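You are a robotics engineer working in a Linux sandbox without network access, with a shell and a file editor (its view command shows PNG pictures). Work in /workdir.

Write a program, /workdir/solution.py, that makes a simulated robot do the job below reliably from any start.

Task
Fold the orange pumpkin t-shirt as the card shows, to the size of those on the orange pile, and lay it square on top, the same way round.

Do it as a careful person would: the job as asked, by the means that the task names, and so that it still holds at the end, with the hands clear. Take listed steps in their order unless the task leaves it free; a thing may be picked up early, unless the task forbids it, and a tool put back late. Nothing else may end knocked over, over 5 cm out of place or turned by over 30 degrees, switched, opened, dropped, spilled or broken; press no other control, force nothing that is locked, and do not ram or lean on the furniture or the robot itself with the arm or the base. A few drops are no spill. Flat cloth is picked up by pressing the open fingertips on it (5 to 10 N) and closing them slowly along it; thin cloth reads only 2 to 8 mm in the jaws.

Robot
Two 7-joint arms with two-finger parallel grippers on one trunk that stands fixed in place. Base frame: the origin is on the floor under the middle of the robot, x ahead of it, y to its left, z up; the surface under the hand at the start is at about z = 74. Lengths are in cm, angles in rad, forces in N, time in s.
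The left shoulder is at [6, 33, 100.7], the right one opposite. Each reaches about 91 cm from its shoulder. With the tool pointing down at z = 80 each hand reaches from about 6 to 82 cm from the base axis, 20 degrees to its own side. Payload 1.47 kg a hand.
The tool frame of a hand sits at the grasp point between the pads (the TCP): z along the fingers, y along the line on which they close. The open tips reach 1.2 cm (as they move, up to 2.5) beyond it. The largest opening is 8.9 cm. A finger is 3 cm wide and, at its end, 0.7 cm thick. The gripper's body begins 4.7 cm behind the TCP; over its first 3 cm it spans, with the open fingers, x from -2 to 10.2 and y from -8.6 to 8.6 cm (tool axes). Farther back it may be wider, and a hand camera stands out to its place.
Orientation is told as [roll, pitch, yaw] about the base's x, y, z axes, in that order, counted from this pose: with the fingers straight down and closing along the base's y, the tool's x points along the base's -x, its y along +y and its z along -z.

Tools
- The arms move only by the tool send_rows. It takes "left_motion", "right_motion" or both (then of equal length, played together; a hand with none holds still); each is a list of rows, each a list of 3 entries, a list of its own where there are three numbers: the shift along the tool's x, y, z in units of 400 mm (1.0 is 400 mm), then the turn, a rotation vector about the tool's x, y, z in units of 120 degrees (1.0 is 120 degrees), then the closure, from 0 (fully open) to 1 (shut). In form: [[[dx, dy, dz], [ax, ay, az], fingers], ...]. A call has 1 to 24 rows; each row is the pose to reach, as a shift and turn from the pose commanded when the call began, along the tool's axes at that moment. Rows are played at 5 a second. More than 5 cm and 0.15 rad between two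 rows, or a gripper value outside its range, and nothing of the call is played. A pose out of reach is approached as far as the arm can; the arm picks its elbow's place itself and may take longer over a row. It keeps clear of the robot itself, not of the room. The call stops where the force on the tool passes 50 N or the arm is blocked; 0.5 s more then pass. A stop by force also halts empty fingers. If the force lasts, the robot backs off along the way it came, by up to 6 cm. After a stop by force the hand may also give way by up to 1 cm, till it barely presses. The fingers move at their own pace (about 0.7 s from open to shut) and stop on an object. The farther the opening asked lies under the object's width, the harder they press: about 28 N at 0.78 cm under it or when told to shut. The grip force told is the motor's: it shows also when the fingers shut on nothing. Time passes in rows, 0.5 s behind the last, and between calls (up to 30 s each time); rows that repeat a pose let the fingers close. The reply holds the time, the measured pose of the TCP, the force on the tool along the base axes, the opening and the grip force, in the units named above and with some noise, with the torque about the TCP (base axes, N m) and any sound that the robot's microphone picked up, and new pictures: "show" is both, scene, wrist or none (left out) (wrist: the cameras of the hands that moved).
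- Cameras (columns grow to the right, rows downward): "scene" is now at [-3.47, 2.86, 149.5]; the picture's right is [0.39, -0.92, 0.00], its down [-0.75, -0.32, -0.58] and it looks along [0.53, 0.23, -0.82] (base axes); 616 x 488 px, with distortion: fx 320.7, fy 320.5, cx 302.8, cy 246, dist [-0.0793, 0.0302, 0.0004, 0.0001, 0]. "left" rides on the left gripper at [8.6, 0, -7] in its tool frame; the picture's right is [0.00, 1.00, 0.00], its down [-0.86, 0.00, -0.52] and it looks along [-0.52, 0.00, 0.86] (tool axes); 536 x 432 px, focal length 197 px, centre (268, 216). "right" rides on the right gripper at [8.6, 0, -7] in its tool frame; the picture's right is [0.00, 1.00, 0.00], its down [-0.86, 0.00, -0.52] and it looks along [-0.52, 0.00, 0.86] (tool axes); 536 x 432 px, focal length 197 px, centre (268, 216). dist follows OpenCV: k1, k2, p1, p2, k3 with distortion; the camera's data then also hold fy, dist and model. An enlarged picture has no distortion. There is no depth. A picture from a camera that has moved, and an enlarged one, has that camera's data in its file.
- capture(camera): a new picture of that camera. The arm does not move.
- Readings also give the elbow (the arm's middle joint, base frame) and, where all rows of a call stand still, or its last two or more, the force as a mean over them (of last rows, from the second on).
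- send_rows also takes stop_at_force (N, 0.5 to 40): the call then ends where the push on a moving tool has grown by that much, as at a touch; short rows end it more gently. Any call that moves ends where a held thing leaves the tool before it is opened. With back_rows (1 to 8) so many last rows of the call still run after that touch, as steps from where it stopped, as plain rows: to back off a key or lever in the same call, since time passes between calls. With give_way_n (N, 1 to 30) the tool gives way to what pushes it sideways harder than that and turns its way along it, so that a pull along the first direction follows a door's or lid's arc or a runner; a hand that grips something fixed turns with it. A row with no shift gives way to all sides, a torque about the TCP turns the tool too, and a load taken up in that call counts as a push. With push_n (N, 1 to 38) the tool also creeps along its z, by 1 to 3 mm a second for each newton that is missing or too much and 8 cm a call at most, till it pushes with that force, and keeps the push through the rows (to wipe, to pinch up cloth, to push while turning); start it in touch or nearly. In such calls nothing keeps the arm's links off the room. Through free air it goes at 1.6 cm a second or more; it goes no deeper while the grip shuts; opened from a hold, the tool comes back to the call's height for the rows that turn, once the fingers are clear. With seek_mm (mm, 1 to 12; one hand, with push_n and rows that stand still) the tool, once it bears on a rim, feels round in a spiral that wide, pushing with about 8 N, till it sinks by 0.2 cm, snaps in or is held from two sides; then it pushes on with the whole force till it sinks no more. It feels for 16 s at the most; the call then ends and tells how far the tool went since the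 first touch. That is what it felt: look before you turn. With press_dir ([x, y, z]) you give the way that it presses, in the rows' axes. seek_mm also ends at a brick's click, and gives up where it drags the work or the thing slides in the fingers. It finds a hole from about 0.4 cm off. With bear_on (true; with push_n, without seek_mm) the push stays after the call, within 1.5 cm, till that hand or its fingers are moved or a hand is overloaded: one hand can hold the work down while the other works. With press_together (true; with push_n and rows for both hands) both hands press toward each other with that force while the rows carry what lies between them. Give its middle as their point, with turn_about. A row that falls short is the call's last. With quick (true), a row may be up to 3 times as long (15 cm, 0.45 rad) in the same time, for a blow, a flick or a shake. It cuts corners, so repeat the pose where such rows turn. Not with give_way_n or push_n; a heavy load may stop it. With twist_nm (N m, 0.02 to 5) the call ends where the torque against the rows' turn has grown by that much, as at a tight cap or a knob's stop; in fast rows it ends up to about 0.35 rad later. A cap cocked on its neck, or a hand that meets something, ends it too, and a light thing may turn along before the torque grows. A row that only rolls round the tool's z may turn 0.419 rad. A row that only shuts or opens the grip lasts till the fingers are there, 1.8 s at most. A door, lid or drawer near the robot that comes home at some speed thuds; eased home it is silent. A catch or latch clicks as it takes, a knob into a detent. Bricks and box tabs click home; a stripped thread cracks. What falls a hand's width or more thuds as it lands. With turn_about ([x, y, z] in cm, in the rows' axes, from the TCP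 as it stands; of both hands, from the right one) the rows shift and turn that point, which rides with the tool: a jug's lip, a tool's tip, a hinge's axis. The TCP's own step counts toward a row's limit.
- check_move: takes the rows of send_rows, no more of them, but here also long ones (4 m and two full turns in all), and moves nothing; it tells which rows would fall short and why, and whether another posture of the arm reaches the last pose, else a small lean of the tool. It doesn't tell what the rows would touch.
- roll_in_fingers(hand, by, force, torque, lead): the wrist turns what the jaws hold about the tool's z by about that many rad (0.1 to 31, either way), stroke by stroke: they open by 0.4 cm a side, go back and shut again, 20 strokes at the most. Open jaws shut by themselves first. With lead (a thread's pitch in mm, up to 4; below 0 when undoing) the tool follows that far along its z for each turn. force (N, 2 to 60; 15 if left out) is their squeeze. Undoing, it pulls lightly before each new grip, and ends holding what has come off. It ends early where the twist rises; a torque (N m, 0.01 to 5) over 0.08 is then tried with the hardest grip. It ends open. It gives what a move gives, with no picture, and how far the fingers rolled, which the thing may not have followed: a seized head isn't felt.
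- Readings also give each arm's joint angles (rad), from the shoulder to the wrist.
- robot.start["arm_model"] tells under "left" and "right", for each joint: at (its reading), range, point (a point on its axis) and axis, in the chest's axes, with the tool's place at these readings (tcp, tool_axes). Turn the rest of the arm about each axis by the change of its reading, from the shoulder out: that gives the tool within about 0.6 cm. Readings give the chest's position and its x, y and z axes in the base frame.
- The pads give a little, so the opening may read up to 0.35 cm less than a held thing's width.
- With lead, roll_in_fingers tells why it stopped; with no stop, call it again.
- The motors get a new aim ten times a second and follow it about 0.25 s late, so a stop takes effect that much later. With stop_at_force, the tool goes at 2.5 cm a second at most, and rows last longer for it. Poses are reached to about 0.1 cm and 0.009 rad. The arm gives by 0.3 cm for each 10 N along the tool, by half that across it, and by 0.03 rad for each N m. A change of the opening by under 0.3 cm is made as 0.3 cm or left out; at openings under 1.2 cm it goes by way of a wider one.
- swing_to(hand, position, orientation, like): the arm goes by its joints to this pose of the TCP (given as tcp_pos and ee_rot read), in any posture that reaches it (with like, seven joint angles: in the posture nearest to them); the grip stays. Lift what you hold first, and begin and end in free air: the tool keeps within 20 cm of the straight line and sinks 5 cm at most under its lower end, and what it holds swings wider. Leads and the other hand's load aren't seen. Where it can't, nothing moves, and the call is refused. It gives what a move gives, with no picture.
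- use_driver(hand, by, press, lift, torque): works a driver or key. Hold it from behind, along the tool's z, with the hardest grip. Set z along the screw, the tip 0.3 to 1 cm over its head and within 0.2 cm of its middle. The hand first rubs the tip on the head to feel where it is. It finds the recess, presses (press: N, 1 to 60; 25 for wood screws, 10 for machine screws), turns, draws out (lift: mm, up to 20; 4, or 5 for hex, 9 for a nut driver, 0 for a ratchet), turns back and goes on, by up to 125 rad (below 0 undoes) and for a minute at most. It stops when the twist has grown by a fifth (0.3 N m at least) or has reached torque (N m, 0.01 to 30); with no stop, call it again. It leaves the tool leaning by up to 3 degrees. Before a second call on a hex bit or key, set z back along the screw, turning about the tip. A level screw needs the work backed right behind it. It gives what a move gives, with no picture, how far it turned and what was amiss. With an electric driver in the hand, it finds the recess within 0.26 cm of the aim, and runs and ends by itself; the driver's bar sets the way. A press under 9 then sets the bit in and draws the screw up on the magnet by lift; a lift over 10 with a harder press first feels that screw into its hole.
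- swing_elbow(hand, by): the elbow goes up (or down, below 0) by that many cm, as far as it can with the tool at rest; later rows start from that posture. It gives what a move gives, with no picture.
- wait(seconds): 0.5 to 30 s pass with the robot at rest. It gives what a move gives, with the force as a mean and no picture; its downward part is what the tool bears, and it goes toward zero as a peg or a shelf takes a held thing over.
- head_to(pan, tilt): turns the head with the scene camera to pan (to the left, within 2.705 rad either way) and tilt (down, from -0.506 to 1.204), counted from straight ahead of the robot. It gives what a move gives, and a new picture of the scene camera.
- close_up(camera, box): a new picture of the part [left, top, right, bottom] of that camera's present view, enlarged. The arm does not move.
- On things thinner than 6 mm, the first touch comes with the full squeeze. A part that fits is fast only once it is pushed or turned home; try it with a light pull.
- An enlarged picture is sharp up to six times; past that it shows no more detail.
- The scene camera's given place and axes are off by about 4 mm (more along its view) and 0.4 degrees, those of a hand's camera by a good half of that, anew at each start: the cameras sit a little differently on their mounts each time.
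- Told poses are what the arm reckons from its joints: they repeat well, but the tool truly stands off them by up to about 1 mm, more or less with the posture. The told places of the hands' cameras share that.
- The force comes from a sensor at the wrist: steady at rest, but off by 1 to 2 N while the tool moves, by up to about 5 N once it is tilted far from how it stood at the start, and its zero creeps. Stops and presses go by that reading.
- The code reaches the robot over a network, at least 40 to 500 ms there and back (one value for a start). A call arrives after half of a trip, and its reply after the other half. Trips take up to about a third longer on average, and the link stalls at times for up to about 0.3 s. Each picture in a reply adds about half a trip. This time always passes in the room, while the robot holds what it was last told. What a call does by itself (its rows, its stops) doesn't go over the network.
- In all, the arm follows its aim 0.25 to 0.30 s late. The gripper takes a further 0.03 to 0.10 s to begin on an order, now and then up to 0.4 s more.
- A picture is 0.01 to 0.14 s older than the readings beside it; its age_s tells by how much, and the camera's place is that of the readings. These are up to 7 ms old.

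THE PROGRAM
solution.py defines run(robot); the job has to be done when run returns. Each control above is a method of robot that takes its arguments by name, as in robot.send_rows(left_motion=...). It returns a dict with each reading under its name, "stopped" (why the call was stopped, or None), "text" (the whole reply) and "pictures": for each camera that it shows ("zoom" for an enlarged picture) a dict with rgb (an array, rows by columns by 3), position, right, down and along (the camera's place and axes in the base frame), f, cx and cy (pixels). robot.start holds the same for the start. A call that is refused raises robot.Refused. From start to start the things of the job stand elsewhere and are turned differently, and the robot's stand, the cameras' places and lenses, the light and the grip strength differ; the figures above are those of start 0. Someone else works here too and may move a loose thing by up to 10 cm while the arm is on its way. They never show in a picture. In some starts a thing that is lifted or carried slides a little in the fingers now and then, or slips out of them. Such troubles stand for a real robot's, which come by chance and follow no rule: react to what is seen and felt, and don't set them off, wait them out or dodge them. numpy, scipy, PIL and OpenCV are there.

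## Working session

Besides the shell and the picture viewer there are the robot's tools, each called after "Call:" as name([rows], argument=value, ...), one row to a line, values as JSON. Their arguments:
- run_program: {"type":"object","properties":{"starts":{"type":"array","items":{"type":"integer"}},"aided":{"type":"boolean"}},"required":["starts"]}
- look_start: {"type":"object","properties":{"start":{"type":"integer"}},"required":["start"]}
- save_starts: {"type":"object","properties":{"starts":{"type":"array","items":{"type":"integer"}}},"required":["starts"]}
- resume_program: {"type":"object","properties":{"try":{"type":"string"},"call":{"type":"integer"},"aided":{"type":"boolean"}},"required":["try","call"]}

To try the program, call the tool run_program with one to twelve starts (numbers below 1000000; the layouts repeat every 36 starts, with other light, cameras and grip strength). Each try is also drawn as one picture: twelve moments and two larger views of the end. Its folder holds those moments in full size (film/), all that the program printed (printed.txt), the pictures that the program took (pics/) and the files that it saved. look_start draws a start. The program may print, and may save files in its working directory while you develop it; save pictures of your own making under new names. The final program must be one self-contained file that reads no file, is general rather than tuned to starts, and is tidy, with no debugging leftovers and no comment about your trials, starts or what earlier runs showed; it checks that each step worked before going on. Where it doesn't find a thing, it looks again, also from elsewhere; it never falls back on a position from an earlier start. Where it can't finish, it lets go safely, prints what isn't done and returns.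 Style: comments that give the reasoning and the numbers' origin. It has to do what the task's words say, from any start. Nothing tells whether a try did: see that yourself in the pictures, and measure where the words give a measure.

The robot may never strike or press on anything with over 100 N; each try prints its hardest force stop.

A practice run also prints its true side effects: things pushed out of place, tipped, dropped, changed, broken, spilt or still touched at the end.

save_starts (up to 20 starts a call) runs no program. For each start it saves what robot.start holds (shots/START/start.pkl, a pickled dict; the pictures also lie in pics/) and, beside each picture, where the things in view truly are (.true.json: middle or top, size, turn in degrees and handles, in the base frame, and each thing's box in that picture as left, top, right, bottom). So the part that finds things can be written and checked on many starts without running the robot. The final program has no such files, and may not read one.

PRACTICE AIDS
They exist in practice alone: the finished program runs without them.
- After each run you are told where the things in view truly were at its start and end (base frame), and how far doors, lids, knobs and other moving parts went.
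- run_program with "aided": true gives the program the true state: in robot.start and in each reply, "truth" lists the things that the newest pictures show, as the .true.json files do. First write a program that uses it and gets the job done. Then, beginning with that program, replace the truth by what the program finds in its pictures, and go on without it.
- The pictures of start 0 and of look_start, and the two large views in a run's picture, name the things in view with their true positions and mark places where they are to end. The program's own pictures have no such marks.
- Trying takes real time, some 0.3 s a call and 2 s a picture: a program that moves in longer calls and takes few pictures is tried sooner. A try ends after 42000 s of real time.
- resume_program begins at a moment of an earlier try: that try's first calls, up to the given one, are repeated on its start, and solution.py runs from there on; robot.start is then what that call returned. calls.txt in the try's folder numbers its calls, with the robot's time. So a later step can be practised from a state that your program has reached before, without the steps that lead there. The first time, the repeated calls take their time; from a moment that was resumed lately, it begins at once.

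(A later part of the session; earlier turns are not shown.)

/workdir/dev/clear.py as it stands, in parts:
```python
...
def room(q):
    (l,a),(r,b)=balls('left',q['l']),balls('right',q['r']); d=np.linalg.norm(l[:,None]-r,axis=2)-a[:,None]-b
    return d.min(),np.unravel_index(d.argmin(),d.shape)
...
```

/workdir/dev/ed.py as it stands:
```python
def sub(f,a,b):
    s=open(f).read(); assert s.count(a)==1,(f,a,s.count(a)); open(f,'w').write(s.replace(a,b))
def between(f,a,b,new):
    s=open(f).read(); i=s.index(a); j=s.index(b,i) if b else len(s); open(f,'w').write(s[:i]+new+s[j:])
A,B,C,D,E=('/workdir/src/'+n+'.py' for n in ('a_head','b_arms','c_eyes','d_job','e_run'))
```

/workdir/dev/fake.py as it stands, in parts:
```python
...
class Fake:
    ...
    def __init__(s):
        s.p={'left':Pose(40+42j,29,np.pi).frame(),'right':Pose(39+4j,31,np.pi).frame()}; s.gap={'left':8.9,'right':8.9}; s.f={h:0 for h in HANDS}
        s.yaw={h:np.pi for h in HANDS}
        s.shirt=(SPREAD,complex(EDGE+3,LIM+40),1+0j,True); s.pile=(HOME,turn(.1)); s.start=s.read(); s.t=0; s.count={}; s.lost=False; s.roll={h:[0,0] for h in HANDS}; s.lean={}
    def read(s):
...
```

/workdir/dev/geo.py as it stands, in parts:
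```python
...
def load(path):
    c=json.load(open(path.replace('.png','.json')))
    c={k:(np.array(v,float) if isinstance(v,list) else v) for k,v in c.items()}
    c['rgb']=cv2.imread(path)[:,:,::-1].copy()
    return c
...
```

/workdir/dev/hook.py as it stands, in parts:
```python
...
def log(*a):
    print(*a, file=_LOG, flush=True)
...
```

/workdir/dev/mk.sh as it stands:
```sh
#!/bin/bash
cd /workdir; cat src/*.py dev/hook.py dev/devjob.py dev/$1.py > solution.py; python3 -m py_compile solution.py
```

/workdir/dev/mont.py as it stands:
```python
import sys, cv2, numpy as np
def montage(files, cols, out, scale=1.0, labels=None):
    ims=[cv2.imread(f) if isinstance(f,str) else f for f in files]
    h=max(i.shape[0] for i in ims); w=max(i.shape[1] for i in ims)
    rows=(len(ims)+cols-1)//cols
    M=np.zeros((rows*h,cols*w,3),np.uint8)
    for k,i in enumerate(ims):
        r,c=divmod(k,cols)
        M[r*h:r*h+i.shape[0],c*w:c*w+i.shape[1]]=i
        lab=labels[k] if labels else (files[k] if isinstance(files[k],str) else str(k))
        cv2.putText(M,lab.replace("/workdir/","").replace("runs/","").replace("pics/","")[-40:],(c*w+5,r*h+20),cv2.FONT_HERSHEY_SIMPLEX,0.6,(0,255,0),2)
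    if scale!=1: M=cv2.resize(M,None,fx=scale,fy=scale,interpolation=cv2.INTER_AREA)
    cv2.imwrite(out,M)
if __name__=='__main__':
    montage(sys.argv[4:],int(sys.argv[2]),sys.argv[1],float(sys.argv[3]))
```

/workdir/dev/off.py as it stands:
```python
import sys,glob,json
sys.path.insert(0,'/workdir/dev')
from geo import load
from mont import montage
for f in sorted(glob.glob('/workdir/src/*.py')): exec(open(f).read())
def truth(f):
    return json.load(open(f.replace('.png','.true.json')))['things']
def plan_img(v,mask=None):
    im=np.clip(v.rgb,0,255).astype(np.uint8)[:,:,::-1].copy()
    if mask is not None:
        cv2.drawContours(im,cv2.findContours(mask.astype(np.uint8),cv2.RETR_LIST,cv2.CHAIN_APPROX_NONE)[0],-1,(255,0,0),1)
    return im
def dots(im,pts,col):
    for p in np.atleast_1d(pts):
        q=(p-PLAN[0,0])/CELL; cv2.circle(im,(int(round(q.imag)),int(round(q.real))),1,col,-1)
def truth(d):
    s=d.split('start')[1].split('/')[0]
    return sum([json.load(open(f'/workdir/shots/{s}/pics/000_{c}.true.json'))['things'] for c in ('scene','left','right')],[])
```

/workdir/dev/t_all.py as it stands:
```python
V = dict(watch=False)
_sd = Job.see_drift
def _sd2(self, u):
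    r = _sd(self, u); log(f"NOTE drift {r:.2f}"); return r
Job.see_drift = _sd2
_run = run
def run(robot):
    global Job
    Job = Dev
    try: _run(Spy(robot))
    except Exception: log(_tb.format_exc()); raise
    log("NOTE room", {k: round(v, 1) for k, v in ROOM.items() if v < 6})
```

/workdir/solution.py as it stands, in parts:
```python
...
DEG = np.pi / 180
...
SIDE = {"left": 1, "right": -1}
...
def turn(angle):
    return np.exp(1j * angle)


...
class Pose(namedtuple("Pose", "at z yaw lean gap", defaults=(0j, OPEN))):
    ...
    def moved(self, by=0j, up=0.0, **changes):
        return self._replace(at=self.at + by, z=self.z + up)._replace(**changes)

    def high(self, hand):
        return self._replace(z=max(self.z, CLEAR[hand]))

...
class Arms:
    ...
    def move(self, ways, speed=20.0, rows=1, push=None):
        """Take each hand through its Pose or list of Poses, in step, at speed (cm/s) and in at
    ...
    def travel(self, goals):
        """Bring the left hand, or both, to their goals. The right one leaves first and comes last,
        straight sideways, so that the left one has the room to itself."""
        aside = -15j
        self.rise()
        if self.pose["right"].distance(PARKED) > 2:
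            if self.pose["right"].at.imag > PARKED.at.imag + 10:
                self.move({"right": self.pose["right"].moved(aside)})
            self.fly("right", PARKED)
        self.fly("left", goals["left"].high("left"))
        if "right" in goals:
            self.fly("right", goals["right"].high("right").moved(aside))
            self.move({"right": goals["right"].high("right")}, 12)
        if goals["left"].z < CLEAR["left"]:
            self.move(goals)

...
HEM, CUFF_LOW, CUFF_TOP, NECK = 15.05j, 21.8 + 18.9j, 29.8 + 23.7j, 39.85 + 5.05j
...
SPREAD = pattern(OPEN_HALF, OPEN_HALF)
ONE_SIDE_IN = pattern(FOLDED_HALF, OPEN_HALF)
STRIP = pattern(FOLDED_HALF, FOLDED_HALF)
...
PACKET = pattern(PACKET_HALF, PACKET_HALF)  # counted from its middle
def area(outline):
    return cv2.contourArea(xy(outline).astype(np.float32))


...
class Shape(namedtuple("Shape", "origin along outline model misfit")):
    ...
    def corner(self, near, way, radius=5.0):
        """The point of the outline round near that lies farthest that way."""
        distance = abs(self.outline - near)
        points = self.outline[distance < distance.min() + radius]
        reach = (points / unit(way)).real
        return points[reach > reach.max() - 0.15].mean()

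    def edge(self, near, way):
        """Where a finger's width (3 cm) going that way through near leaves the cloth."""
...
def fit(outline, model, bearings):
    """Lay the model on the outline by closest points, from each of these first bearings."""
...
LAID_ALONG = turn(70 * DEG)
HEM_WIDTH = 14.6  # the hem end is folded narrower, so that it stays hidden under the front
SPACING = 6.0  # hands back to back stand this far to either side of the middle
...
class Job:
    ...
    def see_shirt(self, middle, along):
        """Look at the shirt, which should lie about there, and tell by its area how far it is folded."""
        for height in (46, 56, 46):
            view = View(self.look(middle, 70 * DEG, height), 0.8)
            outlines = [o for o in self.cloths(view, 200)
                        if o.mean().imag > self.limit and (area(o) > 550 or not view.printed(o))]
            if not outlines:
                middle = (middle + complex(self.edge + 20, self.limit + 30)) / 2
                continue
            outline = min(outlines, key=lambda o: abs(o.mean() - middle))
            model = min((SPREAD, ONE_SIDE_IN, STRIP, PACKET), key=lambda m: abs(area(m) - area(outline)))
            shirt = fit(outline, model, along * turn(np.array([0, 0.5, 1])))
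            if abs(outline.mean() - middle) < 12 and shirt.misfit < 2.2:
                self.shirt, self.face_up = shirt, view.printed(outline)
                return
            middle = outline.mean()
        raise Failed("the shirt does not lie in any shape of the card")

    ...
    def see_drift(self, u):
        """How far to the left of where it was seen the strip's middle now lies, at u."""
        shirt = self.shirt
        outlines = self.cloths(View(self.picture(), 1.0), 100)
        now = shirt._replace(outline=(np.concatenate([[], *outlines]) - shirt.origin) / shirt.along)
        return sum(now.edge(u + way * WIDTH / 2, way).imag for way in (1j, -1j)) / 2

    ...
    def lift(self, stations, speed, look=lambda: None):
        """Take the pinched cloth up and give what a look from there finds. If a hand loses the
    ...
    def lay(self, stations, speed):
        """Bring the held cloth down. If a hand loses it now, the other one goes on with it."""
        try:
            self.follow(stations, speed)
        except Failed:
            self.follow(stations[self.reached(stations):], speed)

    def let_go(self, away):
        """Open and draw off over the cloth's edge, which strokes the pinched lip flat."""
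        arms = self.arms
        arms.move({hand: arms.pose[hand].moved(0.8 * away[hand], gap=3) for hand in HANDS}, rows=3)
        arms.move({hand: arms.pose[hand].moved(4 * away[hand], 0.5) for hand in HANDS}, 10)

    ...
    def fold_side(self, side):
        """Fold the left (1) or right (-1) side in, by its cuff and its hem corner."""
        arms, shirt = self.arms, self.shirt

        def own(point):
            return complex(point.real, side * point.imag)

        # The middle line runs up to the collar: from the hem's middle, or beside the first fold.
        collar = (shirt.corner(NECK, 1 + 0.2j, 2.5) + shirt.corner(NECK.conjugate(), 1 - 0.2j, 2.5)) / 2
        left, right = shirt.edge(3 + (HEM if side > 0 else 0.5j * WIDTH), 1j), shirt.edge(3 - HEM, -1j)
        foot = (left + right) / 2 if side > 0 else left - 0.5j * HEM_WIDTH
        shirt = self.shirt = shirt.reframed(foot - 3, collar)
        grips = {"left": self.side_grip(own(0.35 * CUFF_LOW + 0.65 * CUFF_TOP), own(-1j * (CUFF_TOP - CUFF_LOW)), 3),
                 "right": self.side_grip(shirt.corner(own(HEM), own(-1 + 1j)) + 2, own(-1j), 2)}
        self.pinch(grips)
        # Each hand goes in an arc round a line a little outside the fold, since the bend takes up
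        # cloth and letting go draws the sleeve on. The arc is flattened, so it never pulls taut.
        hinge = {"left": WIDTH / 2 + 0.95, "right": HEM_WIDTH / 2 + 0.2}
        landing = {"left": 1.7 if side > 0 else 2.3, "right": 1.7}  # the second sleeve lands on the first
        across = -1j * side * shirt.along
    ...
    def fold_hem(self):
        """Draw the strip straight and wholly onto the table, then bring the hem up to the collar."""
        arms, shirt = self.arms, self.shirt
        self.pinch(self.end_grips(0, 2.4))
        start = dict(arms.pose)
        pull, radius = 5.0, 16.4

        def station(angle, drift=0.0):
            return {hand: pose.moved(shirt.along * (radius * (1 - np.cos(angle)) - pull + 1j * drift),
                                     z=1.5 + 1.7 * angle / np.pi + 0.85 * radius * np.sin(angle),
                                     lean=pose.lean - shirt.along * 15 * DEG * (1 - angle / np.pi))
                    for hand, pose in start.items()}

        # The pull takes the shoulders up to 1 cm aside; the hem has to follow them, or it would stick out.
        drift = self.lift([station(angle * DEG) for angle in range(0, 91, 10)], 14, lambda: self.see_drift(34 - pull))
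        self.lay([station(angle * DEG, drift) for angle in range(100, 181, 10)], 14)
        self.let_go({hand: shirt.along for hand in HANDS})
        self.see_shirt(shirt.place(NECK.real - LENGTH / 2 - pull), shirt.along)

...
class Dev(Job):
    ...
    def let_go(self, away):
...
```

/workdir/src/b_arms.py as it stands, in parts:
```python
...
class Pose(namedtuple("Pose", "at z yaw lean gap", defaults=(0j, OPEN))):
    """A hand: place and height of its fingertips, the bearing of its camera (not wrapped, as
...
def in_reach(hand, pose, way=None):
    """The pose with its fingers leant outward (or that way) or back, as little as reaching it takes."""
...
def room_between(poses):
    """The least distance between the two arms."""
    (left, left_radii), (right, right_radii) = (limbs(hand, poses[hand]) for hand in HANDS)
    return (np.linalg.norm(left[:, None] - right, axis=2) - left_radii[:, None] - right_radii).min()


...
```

```bash
cd /workdir && awk '/^[0-9]+ /{n=$1} n>=7 && n<=34' runs/037_start73/log.txt | grep -v TRUTH | grep -A3 -E "^[0-9]+ [a-z_]+ flip" | grep -v "^--" | sed -E 's/ w=[0-9]+//' | cut -c1-230 | head -60
```

```text
8 send_rows flip/pinch/press_on/press/fly t=18.3
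     l [69.7, 13.6, 95.5] F[-0.2, -0.1, 0.0] g3.84 q[0.16, 0.78, 0.26, 0.97, -0.18, 1.42, 0.43]
9 send_rows flip/pinch/press_on/press/fly t=20.9
     r [43.0, 5.5, 89.9] F[-0.6, 0.1, -0.8] g3.84 q[0.12, 0.37, 0.76, 1.88, -0.3, 1.01, 0.95]
10 send_rows flip/pinch/press_on/press t=23.0
     r [43.0, 18.6, 89.9] F[-0.2, -0.2, -0.2] g3.84 q[0.51, 0.73, 0.65, 1.34, -0.44, 1.22, 1.13]
     TEXT right hand out of reach, approached as far as the arm can: row 7 (row 7: the arm would meet the other arm; short by 1.7 cm and 0.0 rad)
11 send_rows see_shirt/see_shirt/look t=24.6
17 send_rows flip/pinch/press_on/press/fly t=34.4
     l [69.6, 13.7, 95.3] F[-0.3, -0.4, -0.4] g3.88 q[0.17, 0.76, 0.24, 1.0, -0.17, 1.4, 0.43]
18 send_rows flip/pinch/press_on/press/fly t=37.1
     r [42.9, 5.6, 89.9] F[-0.3, 0.0, -0.1] g3.84 q[0.08, 0.39, 0.82, 1.88, -0.33, 1.01, 0.98]
19 send_rows flip/pinch/press_on/press t=39.1
     r [42.9, 19.3, 89.8] F[-0.1, -0.1, -0.3] g3.88 q[0.5, 0.76, 0.69, 1.31, -0.48, 1.24, 1.15]
     TEXT right hand out of reach, approached as far as the arm can: row 7 (row 7: the arm would meet the other arm; short by 1.2 cm and 0.0 rad)
20 send_rows see_shirt/see_shirt/look t=40.8
26 send_rows flip/pinch/press_on/press/fly t=51.2
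     l [69.5, 13.8, 95.3] F[-0.1, -0.2, -0.4] g3.84 q[0.15, 0.76, 0.27, 1.01, -0.18, 1.4, 0.43]
27 send_rows flip/pinch/press_on/press/fly t=53.8
     r [42.9, 5.6, 89.8] F[-0.2, -0.4, -0.1] g3.92 q[0.06, 0.4, 0.84, 1.87, -0.35, 1.03, 1.0]
28 send_rows flip/pinch/press_on/press t=56.0
     r [42.9, 19.6, 89.9] F[0.3, -0.1, 0.2] g3.92 q[0.49, 0.78, 0.72, 1.3, -0.52, 1.25, 1.17]
     TEXT right hand out of reach, approached as far as the arm can: row 7 (row 7: the arm would meet the other arm; short by 1.1 cm and 0.0 rad)
29 send_rows flip/pinch/press_on/press t=57.8
     l [69.5, 13.9, 77.7] F[0.1, -0.5, 0.1] g3.84 q[0.14, 0.9, 0.22, 1.28, -0.21, 0.99, 0.46]
     r [42.9, 19.5, 77.7] F[-0.1, 0.0, 0.0] g3.92 q[0.52, 0.92, 0.63, 1.4, -0.59, 1.01, 1.22]
30 send_rows flip/pinch/press_on/press t=59.5
     l [69.7, 13.8, 76.7] F[-1.4, -0.1, 6.1] g3.88 q[0.15, 0.92, 0.22, 1.27, -0.22, 0.97, 0.46]
     r [42.9, 19.6, 76.6] F[-0.4, -0.1, 5.7] g3.96 q[0.52, 0.94, 0.62, 1.4, -0.6, 0.98, 1.22]
31 capture flip/pinch/press_on/picture t=None
strays 0.72
32 send_rows flip/pinch t=62.0
     l [69.7, 15.4, 76.7] F[-0.6, -1.7, 7.0] g0.36 q[0.12, 0.9, 0.22, 1.31, -0.21, 0.94, 0.44]
     r [43.0, 21.3, 76.7] F[-0.1, -2.1, 8.7] g0.36 q[0.58, 0.98, 0.6, 1.31, -0.59, 1.03, 1.22]
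33 send_rows flip/lift t=67.9
     l [78.4, 30.5, 117.6] F[-0.7, -0.8, -0.2] g0.36 q[-0.01, 0.4, 0.03, 1.22, 0.09, 0.83, 1.4]
     r [74.3, 2.1, 115.2] F[-0.5, 0.3, -0.4] g0.36 q[0.29, 0.7, 0.59, 0.92, -0.99, 1.08, -0.53]
34 send_rows flip/lay t=72.7
     l [39.7, 35.9, 78.9] F[0.3, -0.6, 0.2] g0.32 q[-0.11, -0.06, 0.02, 2.72, 0.0, 0.49, 1.13]
     r [38.6, 7.2, 79.0] F[-0.1, 0.4, -0.3] g0.36 q[0.13, 0.58, 0.81, 2.02, -0.6, 0.78, 0.07]
```

```bash
cd /workdir && python3 dev/mont.py /tmp/a.png 6 0.66 runs/037_start72/k01.png runs/037_start73/k03.png runs/037_start{74,77,117,124}/k01.png runs/037_start72/k05.png runs/037_start73/k07.png runs/037_start{74,77,117,124}/k05.png runs/037_start72/k06.png runs/037_start73/k08.png runs/037_start{74,77,117,124}/k06.png runs/037_start72/k08.png runs/037_start73/k10.png runs/037_start{74,77,117,124}/k08.png
```

```text
(no output)
```

View /tmp/a.png

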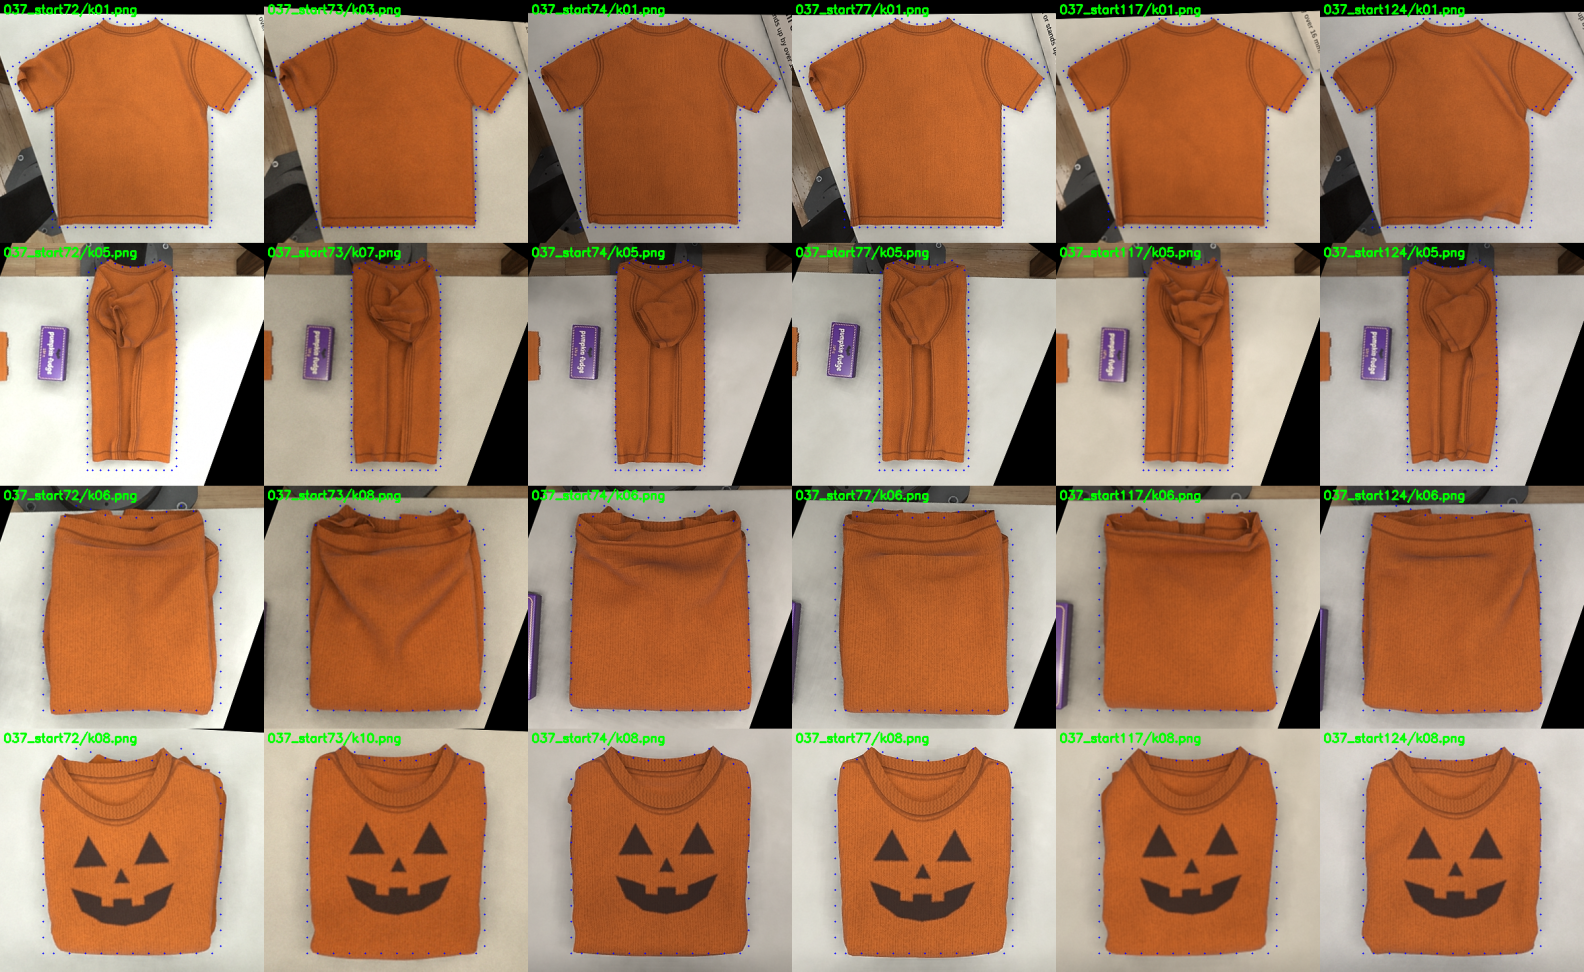

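```bash
cd /workdir && for s in 72 73 74 77 117 124; do echo == $s; grep -E "NOTE drift|SEEN \(" runs/037_start$s/log.txt | tail -3 | cut -c1-125; grep -A1 -E "capture fold_hem|capture turn_strip/slide/see" runs/037_start$s/log.txt | grep TRUTH | sed -E 's/.*\]\], (\[[^]]*\])\].*/\1/' | cut -c1-120 | tr '\n' ' '; echo; grep "SEEN PILE" runs/037_start$s/log.txt | sed -n '4p' | cut -c1-120; done; python3 dev/mont.py /tmp/a.png 4 1 runs/037_start72/k0[2-8].png
```

```text
== 72
SEEN (66.3,2.3) 179.8 off (-0.9,-0.3) misfit 1.34 area 529/651 up False u 1.7..36.7 v -8.0..8.2 [78.3]
NOTE drift -1.25
SEEN (38.9,3.7) 178.7 off (1.7,-1.2) misfit 0.59 area 287/310 up False u -10.0..9.3 v -8.0..8.3 [77.8]
[27.5, 3.0, 73.4] [27.5, 3.0, 73.5] [32.3, 5.0, 74.2] [32.3, 4.9, 74.1] 
SEEN PILE (48.4,24.3) 3.1 off (-0.6,0.7) misfit 0.49 u -9.9..9.3 v -8.8..8.6 [80.9]
== 73
SEEN (71.4,7.0) -179.6 off (-1.2,-0.6) misfit 1.07 area 558/651 up False u 1.4..37.1 v -8.2..8.1 [77.8]
NOTE drift -0.74
SEEN (45.1,7.7) -180.0 off (0.6,-0.8) misfit 0.41 area 288/310 up False u -9.7..9.3 v -8.1..8.1 [78.8]
[32.3, 6.8, 73.2] [32.3, 6.8, 73.2] [36.7, 7.9, 74.2] [36.7, 7.9, 74.2] 
SEEN PILE (49.4,28.0) 2.1 off (0.3,0.3) misfit 0.40 u -10.3..9.7 v -8.4..8.2 [80.9]
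== 74
SEEN (67.2,1.5) 179.4 off (-1.4,-0.0) misfit 0.92 area 578/651 up False u 1.1..37.3 v -8.3..8.4 [77.6]
NOTE drift -0.36
SEEN (41.3,1.9) 179.4 off (0.2,-0.1) misfit 0.32 area 299/310 up False u -9.7..9.3 v -8.6..8.5 [77.9]
[27.6, 1.6, 73.5] [27.6, 1.6, 73.5] [32.6, 1.8, 74.2] [32.6, 1.8, 74.2] 
SEEN PILE (49.0,22.5) 0.5 off (0.2,-0.1) misfit 0.25 u -10.0..9.5 v -8.5..8.5 [81.1]
== 77
SEEN (66.4,13.2) -178.4 off (-1.0,-0.6) misfit 1.25 area 537/651 up False u 1.6..37.0 v -8.1..8.0 [77.1]
NOTE drift 0.28
SEEN (39.5,12.2) -178.8 off (1.2,0.3) misfit 0.51 area 293/310 up False u -10.1..9.3 v -7.9..8.1 [77.5]
[27.4, 12.6, 73.2] [27.4, 12.6, 73.2] [32.4, 12.6, 74.2] [32.5, 12.6, 74.2] 
SEEN PILE (49.2,32.3) -0.8 off (0.2,0.2) misfit 0.43 u -10.2..9.5 v -8.2..8.2 [80.7]
== 117
SEEN (66.6,6.1) 179.5 off (-1.2,0.2) misfit 1.17 area 542/651 up False u 1.5..37.1 v -8.1..8.0 [78.6]
NOTE drift 0.06
SEEN (40.3,6.3) 179.6 off (0.6,0.1) misfit 0.53 area 280/310 up False u -9.7..9.3 v -8.2..7.9 [78.0]
[27.2, 6.6, 73.1] [27.2, 6.6, 73.1] [31.8, 6.6, 74.2] [31.9, 6.6, 74.2] 
SEEN PILE (49.0,26.3) -0.2 off (-0.1,-0.0) misfit 0.55 u -10.0..9.5 v -8.3..8.1 [81.2]
== 124
SEEN (66.6,1.5) 179.6 off (-1.0,0.0) misfit 1.16 area 561/651 up False u 1.5..36.9 v -8.6..8.4 [77.1]
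NOTE drift -0.62
SEEN (39.7,2.3) 179.3 off (1.3,-0.5) misfit 0.34 area 302/310 up False u -10.0..9.2 v -8.5..8.4 [77.7]
[27.7, 1.6, 73.3] [27.7, 1.6, 73.3] [32.1, 2.3, 74.2] [32.2, 2.3, 74.2] 
SEEN PILE (48.8,22.6) 0.7 off (-0.1,0.1) misfit 0.33 u -10.0..9.6 v -8.3..8.5 [81.0]
```

View /tmp/a.png

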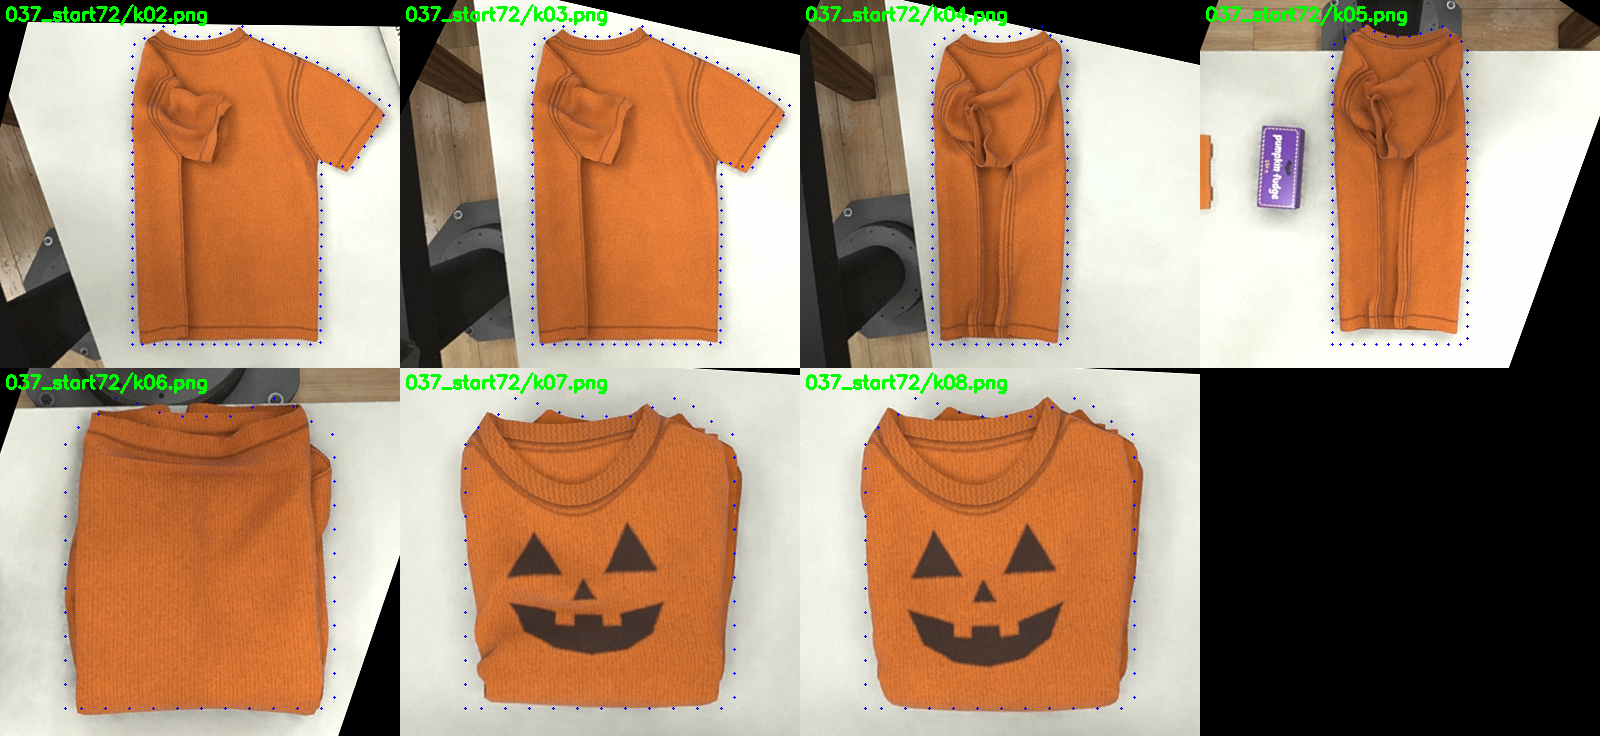

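```bash
cd /workdir && python3 - <<'E'
import sys; sys.path.insert(0,'dev')
from ed import *
sub(D,'HEM_WIDTH = 14.6','HEM_WIDTH = 15.0')
sub(D,'and tell by its area how far it is folded','and tell by its outline how far it is folded')
sub(D,'''            model = min((SPREAD, ONE_SIDE_IN, STRIP, PACKET), key=lambda m: abs(area(m) - area(outline)))
            shirt = fit(outline, model, along * turn(np.array([0, 0.5, 1])))
            if abs(outline.mean() - middle) < 12 and shirt.misfit < 2.2:''','''            shirt = min((fit(outline, model, along * turn(np.array([0, 0.5, 1])))
                         for model in (SPREAD, ONE_SIDE_IN, STRIP, PACKET)), key=lambda shape: shape.misfit)
            if abs(outline.mean() - middle) < 12 and shirt.misfit < 2.5:  # rucks make it up to 1.5''')
between(D,'        # The middle line runs up to the collar','        shirt = self.shirt = shirt.reframed','''        # The middle line runs up to the collar, at a known distance from the left edge, which was
        # laid down last and lies smooth; the right one may lie rucked.
        collar = (shirt.corner(NECK, 1 + 0.2j, 2.5) + shirt.corner(NECK.conjugate(), 1 - 0.2j, 2.5)) / 2
        half = HEM - 0.45j if side > 0 else 0.5j * HEM_WIDTH  # a corner that was pinched stays a little short
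        foot = shirt.edge(3 + half, 1j) - half
''')
between(D,'        def station(angle, drift','        self.let_go({hand: shirt.along for hand','''        def station(angle, turned=0.0):
            """The fold mirrors a turn of the strip, so the line of the hands turns twice as far."""
            part, way = angle / np.pi, radius * (1 - np.cos(angle)) * turn(turned) - pull
            return {hand: pose.moved(shirt.along * (way + 2 * turned * part * SPACING * SIDE[hand]),
                                     z=1.5 + 1.7 * part + 0.85 * radius * np.sin(angle),
                                     lean=pose.lean - shirt.along * 15 * DEG * (1 - part))
                    for hand, pose in start.items()}

        # The pull turns the strip by up to 3 degrees; the hem has to follow, or the fold would run aslant.
        drift = self.lift([station(angle * DEG) for angle in range(0, 91, 10)], 14, lambda: self.see_drift(shoulders))
        self.lay([station(angle * DEG, drift / shoulders) for angle in range(100, 181, 10)], 14)
''')
sub(D,'pull, radius = 5.0, 16.4','pull, radius, shoulders = 5.0, 16.4, 30.0')
sub(B,'''            self.move({"right": goals["right"].high("right")}, 12)''','''            self.move({"right": goals["right"]._replace(z=7)}, 12)  # ducks under the left forearm''')
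E
dev/mk.sh t_all; for a in "29 -10 42+76j" "34.5 -5 51+70j" "24.5 0 40+76j"; do python3 dev/fake.py solution.py $a | cut -c1-260; done
```

```text
The stack measures 16.0 x 18.4 cm; its edges are within -0.4 cm of the pile's.
{'flip/travel': 5.7, 'flip': 3.6, 'turn_strip/look/travel': 4.7, 'fold_hem/travel': 3.7, 'fold_hem': 3.7, 'fold_hem/look/travel': 3.7, 'turn_onto_pile/travel': 3.7, 'turn_onto_pile': 3.6}
t 312 pile (42+76j) shirt None roll {'left': [-1.56, 2.88], 'right': [-2.55, 2.63]} {'flipl': 0, 'flipr': 0, 'fold_sidel': 0, 'fold_sider': 0, 'fold_heml': 4, 'fold_hemr': 4, 'turn_onto_pilel': 13, 'turn_onto_piler': 13} unused [] (9.1-0j)
The stack measures 16.0 x 18.4 cm; its edges are within -0.4 cm of the pile's.
{'flip/travel': 4.3, 'flip': 1.5, 'turn_strip/look/travel': 5.1, 'fold_hem/travel': 3.9, 'fold_hem': 3.9, 'fold_hem/look/travel': 3.9, 'turn_onto_pile/travel': 3.7, 'turn_onto_pile': 3.7}
t 310 pile (51+70j) shirt None roll {'left': [-1.69, 2.88], 'right': [-2.55, 2.67]} {'flipl': 0, 'flipr': 0, 'fold_sidel': 0, 'fold_sider': 0, 'fold_heml': 4, 'fold_hemr': 5, 'turn_onto_pilel': 13, 'turn_onto_piler': 13} unused [] (9.1-0j)
The stack measures 16.0 x 18.4 cm; its edges are within -0.4 cm of the pile's.
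{'flip': 2.3, 'fold_hem/travel': 3.7, 'fold_hem': 3.7, 'fold_hem/look/travel': 3.7, 'look/travel': 6.0, 'turn_onto_pile/travel': 3.7, 'turn_onto_pile': 3.6}
t 313 pile (40+76j) shirt None roll {'left': [-1.85, 2.88], 'right': [-2.55, 2.71]} {'flipl': 0, 'flipr': 0, 'fold_sidel': 0, 'fold_sider': 0, 'fold_heml': 4, 'fold_hemr': 4, 'turn_onto_pilel': 13, 'turn_onto_piler': 13} unused [] (8.7-0j)
```

```bash
cd /workdir && python3 dev/clear.py 3 runs/037_start73 runs/037_start76 runs/037_start77 runs/036_start85 | cut -c1-400; grep "NOTE room" runs/037_start7[37]/log.txt | cut -c1-150; python3 - <<'E'
import json,glob
for d in sorted(glob.glob('/workdir/shots/*'),key=lambda s:int(s.split('/')[-1])):
    for f in glob.glob(d+'/pics/*.true.json'):
        t=json.load(open(f)); t=[x for x in (t if isinstance(t,list) else t['things']) if x['name'].startswith('orange pump')]
        if t: print(d.split('/')[-1],t[0]['own_corners'][1][:2],t[0]['own_corners'][2][:2],end=' | '); break
E
```

```text
runs/037_start73 {'flip': (1.6, 19)}
runs/037_start76 {'flip': (3.0, 10)}
runs/037_start77 {}
runs/036_start85 {}
runs/037_start73/log.txt:NOTE room {'flip/travel': 0.7, 'look/travel': 1.1, 'flip': 1.4, 'turn_strip/look/travel': 5.1, 'fold_hem/travel': 3.8, 'fold_
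runs/037_start77/log.txt:NOTE room {'flip/travel': 4.2, 'flip': 2.2, 'fold_hem/travel': 3.7, 'fold_hem': 3.6, 'fold_hem/look/travel': 3.6, 'look/trave
0 [33.4, 14.0] [64.2, 7.2] | 1 [41.1, 18.9] [72.0, 12.7] | 2 [31.5, 12.9] [62.4, 6.4] | 3 [35.3, 17.1] [66.6, 12.8] | 4 [38.6, 13.2] [69.8, 7.9] | 5 [34.2, 23.9] [65.1, 17.2] | 6 [38.5, 13.6] [69.4, 7.0] | 7 [35.4, 14.7] [66.8, 11.4] | 8 [29.5, 12.1] [60.6, 6.1] | 9 [33.7, 13.8] [64.6, 7.4] | 10 [31.0, 20.4] [62.4, 16.2] | 11 [31.9, 17.4] [62.9, 10.9] | 12 [34.2, 22.1] [65.3, 16.5] | 13 [36.6, 13.8] [67.6, 7.5] | 14 [33.4, 11.7] [64.6, 6.5] | 15 [35.6, 14.4] [66.4, 7.4] | 16 [35.3, 10.2] [66.2, 3.6] | 17 [27.3, 14.4] [58.2, 7.6] | 18 [35.1, 8.8] [66.5, 5.2] | 19 [38.2, 10.2] [69.1, 3.7] | 
```

```bash
cd /workdir && cat dev/clear.py | cut -c1-220
```

```text
# least room between the arms from logged joint angles
exec(open('/workdir/dev/off.py').read())
import pickle,re
AM=pickle.load(open('/workdir/shots/0/start.pkl','rb'))['arm_model']
def fk(h,q):
    m=AM[h]; R=np.eye(3); t=np.zeros(3); pts=[]; axs=[]
    for p,a,q0,qi in zip(m['point'],m['axis'],m['at'],q):
        p=R@p+t; a=R@a; pts.append(p); axs.append(a); Q=Rotation.from_rotvec(a*(qi-q0)).as_matrix(); R=Q@R; t=Q@(t-p)+p
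    o=np.array([0,0,100.7])
    return np.array(pts)+o,np.array(axs),R@m['tcp']+t+o,R@np.array(m['tool_axes']).T
def balls(h,q):
    P,A,tcp,ax=fk(h,q); w=P[4]
    return np.vstack([tcp+HAND_BALLS[:,:3]@ax.T,np.linspace(w,w+34.25*A[4]*np.sign(A[4]@(P[3]-w)),8)]),np.append(HAND_BALLS[:,3],[4.5]*8)
def room(q):
    (l,a),(r,b)=balls('left',q['l']),balls('right',q['r']); d=np.linalg.norm(l[:,None]-r,axis=2)-a[:,None]-b
    return d.min(),np.unravel_index(d.argmin(),d.shape)
if __name__=='__main__':
  for d in sys.argv[2:]:
    q={}; best={}
    for blk in re.split(r'\n(?=\S)',open(d+'/log.txt').read()):
        m=re.findall(r'\n +([lr]) (\[.*?\]) F.* q(\[.*?\])',blk)
        for h,p,v in m: q[h]=eval(v); q[h+'p']=p
        if m and len(q)==4:
            r,i=room(q)
            k=(blk.split()[2].split('/')+[''])[0]+('L' if 'look' in blk.split()[2] else '')
            if r<best.get(k,(float(sys.argv[1]),))[0]: best[k]=(round(float(r),1),int(blk.split()[0]))
    print(d,best)
```

```bash
cd /workdir && cat > /tmp/c.py <<'E'
import sys
__name__='x'
exec(open('/workdir/dev/clear.py').read())
for s in (73,76):
    q={}
    for blk in re.split(r'\n(?=\S)',open(f'/workdir/runs/037_start{s}/log.txt').read()):
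        m=re.findall(r'\n +([lr]) (\[.*?\]) F.* q(\[.*?\])',blk)
        for h,p,v in m: q[h]=eval(v)
        if m and len(q)==2 and 'flip/pinch' in blk.split()[2]: r,i=room(q); print(s,blk.split()[0],round(r,1),[int(x) for x in i],end=' | ')
print()
for R,L in ((42.9+19.6j,69.7+13.8j),(43+21.3j,69.7+15.4j),(44+27j,70.5+21j),(44+27j,70+19j),(44+27j,71+23j)):
  print(R,L)
  for lr,ll in ((0,0),(6,0),(10,0),(0,6),(6,6),(0,-4),(6j,0),(0,-4j),(4j,-4j)):
    P={'left':in_reach('left',Pose(L,0.2,20*DEG,ll*DEG+0j,0)),'right':in_reach('right',Pose(R,0.2,0,lr*DEG+0j,0))}
    print('  ',(lr,ll),round(room_between(P),1),end='')
  print()
E
python3 /tmp/c.py
```

```text
73 8 36.1 [0, 2] | 73 9 10.3 [9, 5] | 73 10 1.7 [10, 5] | 73 17 36.1 [0, 2] | 73 18 10.0 [9, 5] | 73 19 1.6 [10, 5] | 73 26 35.9 [0, 2] | 73 27 10.2 [9, 5] | 73 28 1.8 [10, 5] | 73 29 3.4 [9, 5] | 73 30 3.5 [9, 5] | 73 32 3.8 [9, 5] | 76 8 32.2 [0, 2] | 76 9 12.5 [8, 5] | 76 10 3.0 [10, 5] | 76 11 4.1 [9, 5] | 76 12 4.7 [9, 5] | 76 14 4.8 [9, 5] | 
(42.9+19.6j) (69.7+13.8j)
   (0, 0) 3.1   (6, 0) 4.9   (10, 0) 6.2   (0, 6) 2.1   (6, 6) 4.0   (0, -4) 3.4   (6j, 0) 3.5   (0, (-0-4j)) 3.2   (4j, (-0-4j)) 3.6
(43+21.3j) (69.7+15.4j)
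   (0, 0) 3.2   (6, 0) 5.1   (10, 0) 6.3   (0, 6) 2.2   (6, 6) 4.0   (0, -4) 3.5   (6j, 0) 3.5   (0, (-0-4j)) 3.2   (4j, (-0-4j)) 3.5
(44+27j) (70.5+21j)
   (0, 0) 3.4   (6, 0) 5.1   (10, 0) 6.3   (0, 6) 2.4   (6, 6) 4.1   (0, -4) 3.8   (6j, 0) 3.2   (0, (-0-4j)) 3.2   (4j, (-0-4j)) 3.1
(44+27j) (70+19j)
   (0, 0) 3.5   (6, 0) 5.3   (10, 0) 6.4   (0, 6) 2.6   (6, 6) 4.2   (0, -4) 3.9   (6j, 0) 3.0   (0, (-0-4j)) 3.2   (4j, (-0-4j)) 2.9
(44+27j) (71+23j)
   (0, 0) 3.4   (6, 0) 5.1   (10, 0) 6.3   (0, 6) 2.4   (6, 6) 4.1   (0, -4) 3.7   (6j, 0) 3.5   (0, (-0-4j)) 3.4   (4j, (-0-4j)) 3.5
```

```bash
cd /workdir && sed -i "s/s.shirt=(SPREAD,complex(EDGE+3,LIM+40),1+0j,True)/s.shirt=(SPREAD,complex(EDGE,LIM)+complex(os.environ.get('AT','3+40j')),turn(float(os.environ.get('ROT',0))*DEG),True)/" dev/fake.py && for a in "34.5 0 53+76j" "34.5 -10 53+65j" "24.5 -10 40+65j" "24.5 0 40+77j"; do for e in "7+40j 1" "7+34j 10" "1+33j 1" "1+40j 10"; do set -- $e; echo -n "$a / $e: "; AT=$1 ROT=$2 python3 dev/fake.py solution.py $a | grep -v "^The stack" | sed -E "s/, 'turn_strip.*//; s/, 'fold_hem\/.*//; s/ \{'flipl/ {l/; s/, 'turn_onto_pilel.*//; s/shirt None//" | tr -d "'" | tr '\n' ' ' | cut -c1-260; echo; done; done
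```

```text
34.5 0 53+76j / 7+40j 1: {flip/travel: 3.2, flip: 2.6 t 311 pile (53.1+76j)  roll {left: [-1.81, 2.88], right: [-2.55, 2.71]} {l: 0, flipr: 3, fold_sidel: 0, fold_sider: 0, fold_heml: 4, fold_hemr: 10 

34.5 0 53+76j / 7+34j 10: {flip/travel: 1.8, flip: 1.6 t 311 pile (53.1+76j)  roll {left: [-1.81, 2.88], right: [-2.55, 2.71]} {l: 0, flipr: 0, fold_sidel: 0, fold_sider: 0, fold_heml: 4, fold_hemr: 10 

34.5 0 53+76j / 1+33j 1: {flip/travel: 4.7, flip: 2.2 t 311 pile (53.1+76j)  roll {left: [-1.81, 2.88], right: [-2.55, 2.71]} {l: 0, flipr: 0, fold_sidel: 0, fold_sider: 0, fold_heml: 4, fold_hemr: 10 

34.5 0 53+76j / 1+40j 10: {flip/travel: 4.6, flip: 4.0 t 312 pile (53.1+76j)  roll {left: [-1.81, 2.88], right: [-2.55, 2.71]} {l: 0, flipr: 0, fold_sidel: 0, fold_sider: 0, fold_heml: 4, fold_hemr: 10 

34.5 -10 53+65j / 7+40j 1: {flip/travel: 1.9, flip: 1.0 t 309 pile (53.1+65j)  roll {left: [-1.58, 2.88], right: [-2.55, 2.63]} {l: 0, flipr: 0, fold_sidel: 0, fold_sider: 0, fold_heml: 4, fold_hemr: 4 

34.5 -10 53+65j / 7+34j 10: {flip/travel: 1.3, flip: 1.3 t 308 pile (53.1+65j)  roll {left: [-1.58, 2.88], right: [-2.55, 2.63]} {l: 3, flipr: 0, fold_sidel: 0, fold_sider: 0, fold_heml: 4, fold_hemr: 4 

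34.5 -10 53+65j / 1+33j 1: {flip/travel: 4.0, flip: 3.8 t 309 pile (53.1+65j)  roll {left: [-1.58, 2.88], right: [-2.55, 2.63]} {l: 0, flipr: 0, fold_sidel: 0, fold_sider: 0, fold_heml: 4, fold_hemr: 4 

34.5 -10 53+65j / 1+40j 10: {flip/travel: 4.5, flip: 3.5 t 309 pile (53.1+65j)  roll {left: [-1.58, 2.88], right: [-2.55, 2.63]} {l: 0, flipr: 0, fold_sidel: 0, fold_sider: 0, fold_heml: 4, fold_hemr: 4 

24.5 -10 40+65j / 7+40j 1: {flip/travel: 5.9, flip: 3.8 t 310 pile (40+65j)  roll {left: [-1.55, 2.88], right: [-2.55, 2.63]} {l: 0, flipr: 0, fold_sidel: 0, fold_sider: 0, fold_heml: 4, fold_hemr: 4 

24.5 -10 40+65j / 7+34j 10: {flip: 5.8 t 309 pile (40+65j)  roll {left: [-1.55, 2.88], right: [-2.55, 2.63]} {l: 0, flipr: 0, fold_sidel: 0, fold_sider: 0, fold_heml: 4, fold_hemr: 4 

24.5 -10 40+65j / 1+33j 1: {turn_strip/look/travel: 5.8 t 310 pile (40+65j)  roll {left: [-1.55, 2.88], right: [-2.55, 2.63]} {l: 0, flipr: 0, fold_sidel: 0, fold_sider: 0, fold_heml: 4, fold_hemr: 4 

24.5 -10 40+65j / 1+40j 10: {flip: 5.4 t 310 pile (40+65j)  roll {left: [-1.55, 2.88], right: [-2.55, 2.63]} {l: 0, flipr: 0, fold_sidel: 0, fold_sider: 0, fold_heml: 4, fold_hemr: 4 

24.5 0 40+77j / 7+40j 1: {flip: 2.1 t 313 pile (40.1+77j)  roll {left: [-1.85, 2.88], right: [-2.55, 2.71]} {l: 0, flipr: 0, fold_sidel: 0, fold_sider: 0, fold_heml: 4, fold_hemr: 4 

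24.5 0 40+77j / 7+34j 10: {flip/travel: 5.9, flip: 3.7 t 312 pile (40.1+77j)  roll {left: [-1.85, 2.88], right: [-2.55, 2.71]} {l: 0, flipr: 0, fold_sidel: 0, fold_sider: 0, fold_heml: 4, fold_hemr: 4 

24.5 0 40+77j / 1+33j 1: {flip: 3.8 t 313 pile (40.1+77j)  roll {left: [-1.85, 2.88], right: [-2.55, 2.71]} {l: 0, flipr: 0, fold_sidel: 0, fold_sider: 0, fold_heml: 4, fold_hemr: 4 

24.5 0 40+77j / 1+40j 10: {flip: 2.9 t 313 pile (40.1+77j)  roll {left: [-1.85, 2.88], right: [-2.55, 2.71]} {l: 0, flipr: 0, fold_sidel: 0, fold_sider: 0, fold_heml: 4, fold_hemr: 4 
```

```bash
cd /workdir && cat >> dev/t_all.py <<'E'
_sv = Job.survey
def _sv2(self):
    import os
    _sv(self)
    if os.getcwd().endswith("start109"): self.limit += 5
    log(f"NOTE edge {self.edge:.1f} limit {self.limit:.1f}")
Job.survey = _sv2
E
dev/mk.sh t_all && python3 dev/fake.py solution.py 29 -10 42+76j | cut -c1-80
```

```text
The stack measures 16.0 x 18.4 cm; its edges are within -0.4 cm of the pile's.
{'flip/travel': 5.7, 'flip': 3.6, 'turn_strip/look/travel': 4.7, 'fold_hem/trave
t 312 pile (42+76j) shirt None roll {'left': [-1.56, 2.88], 'right': [-2.55, 2.6
```

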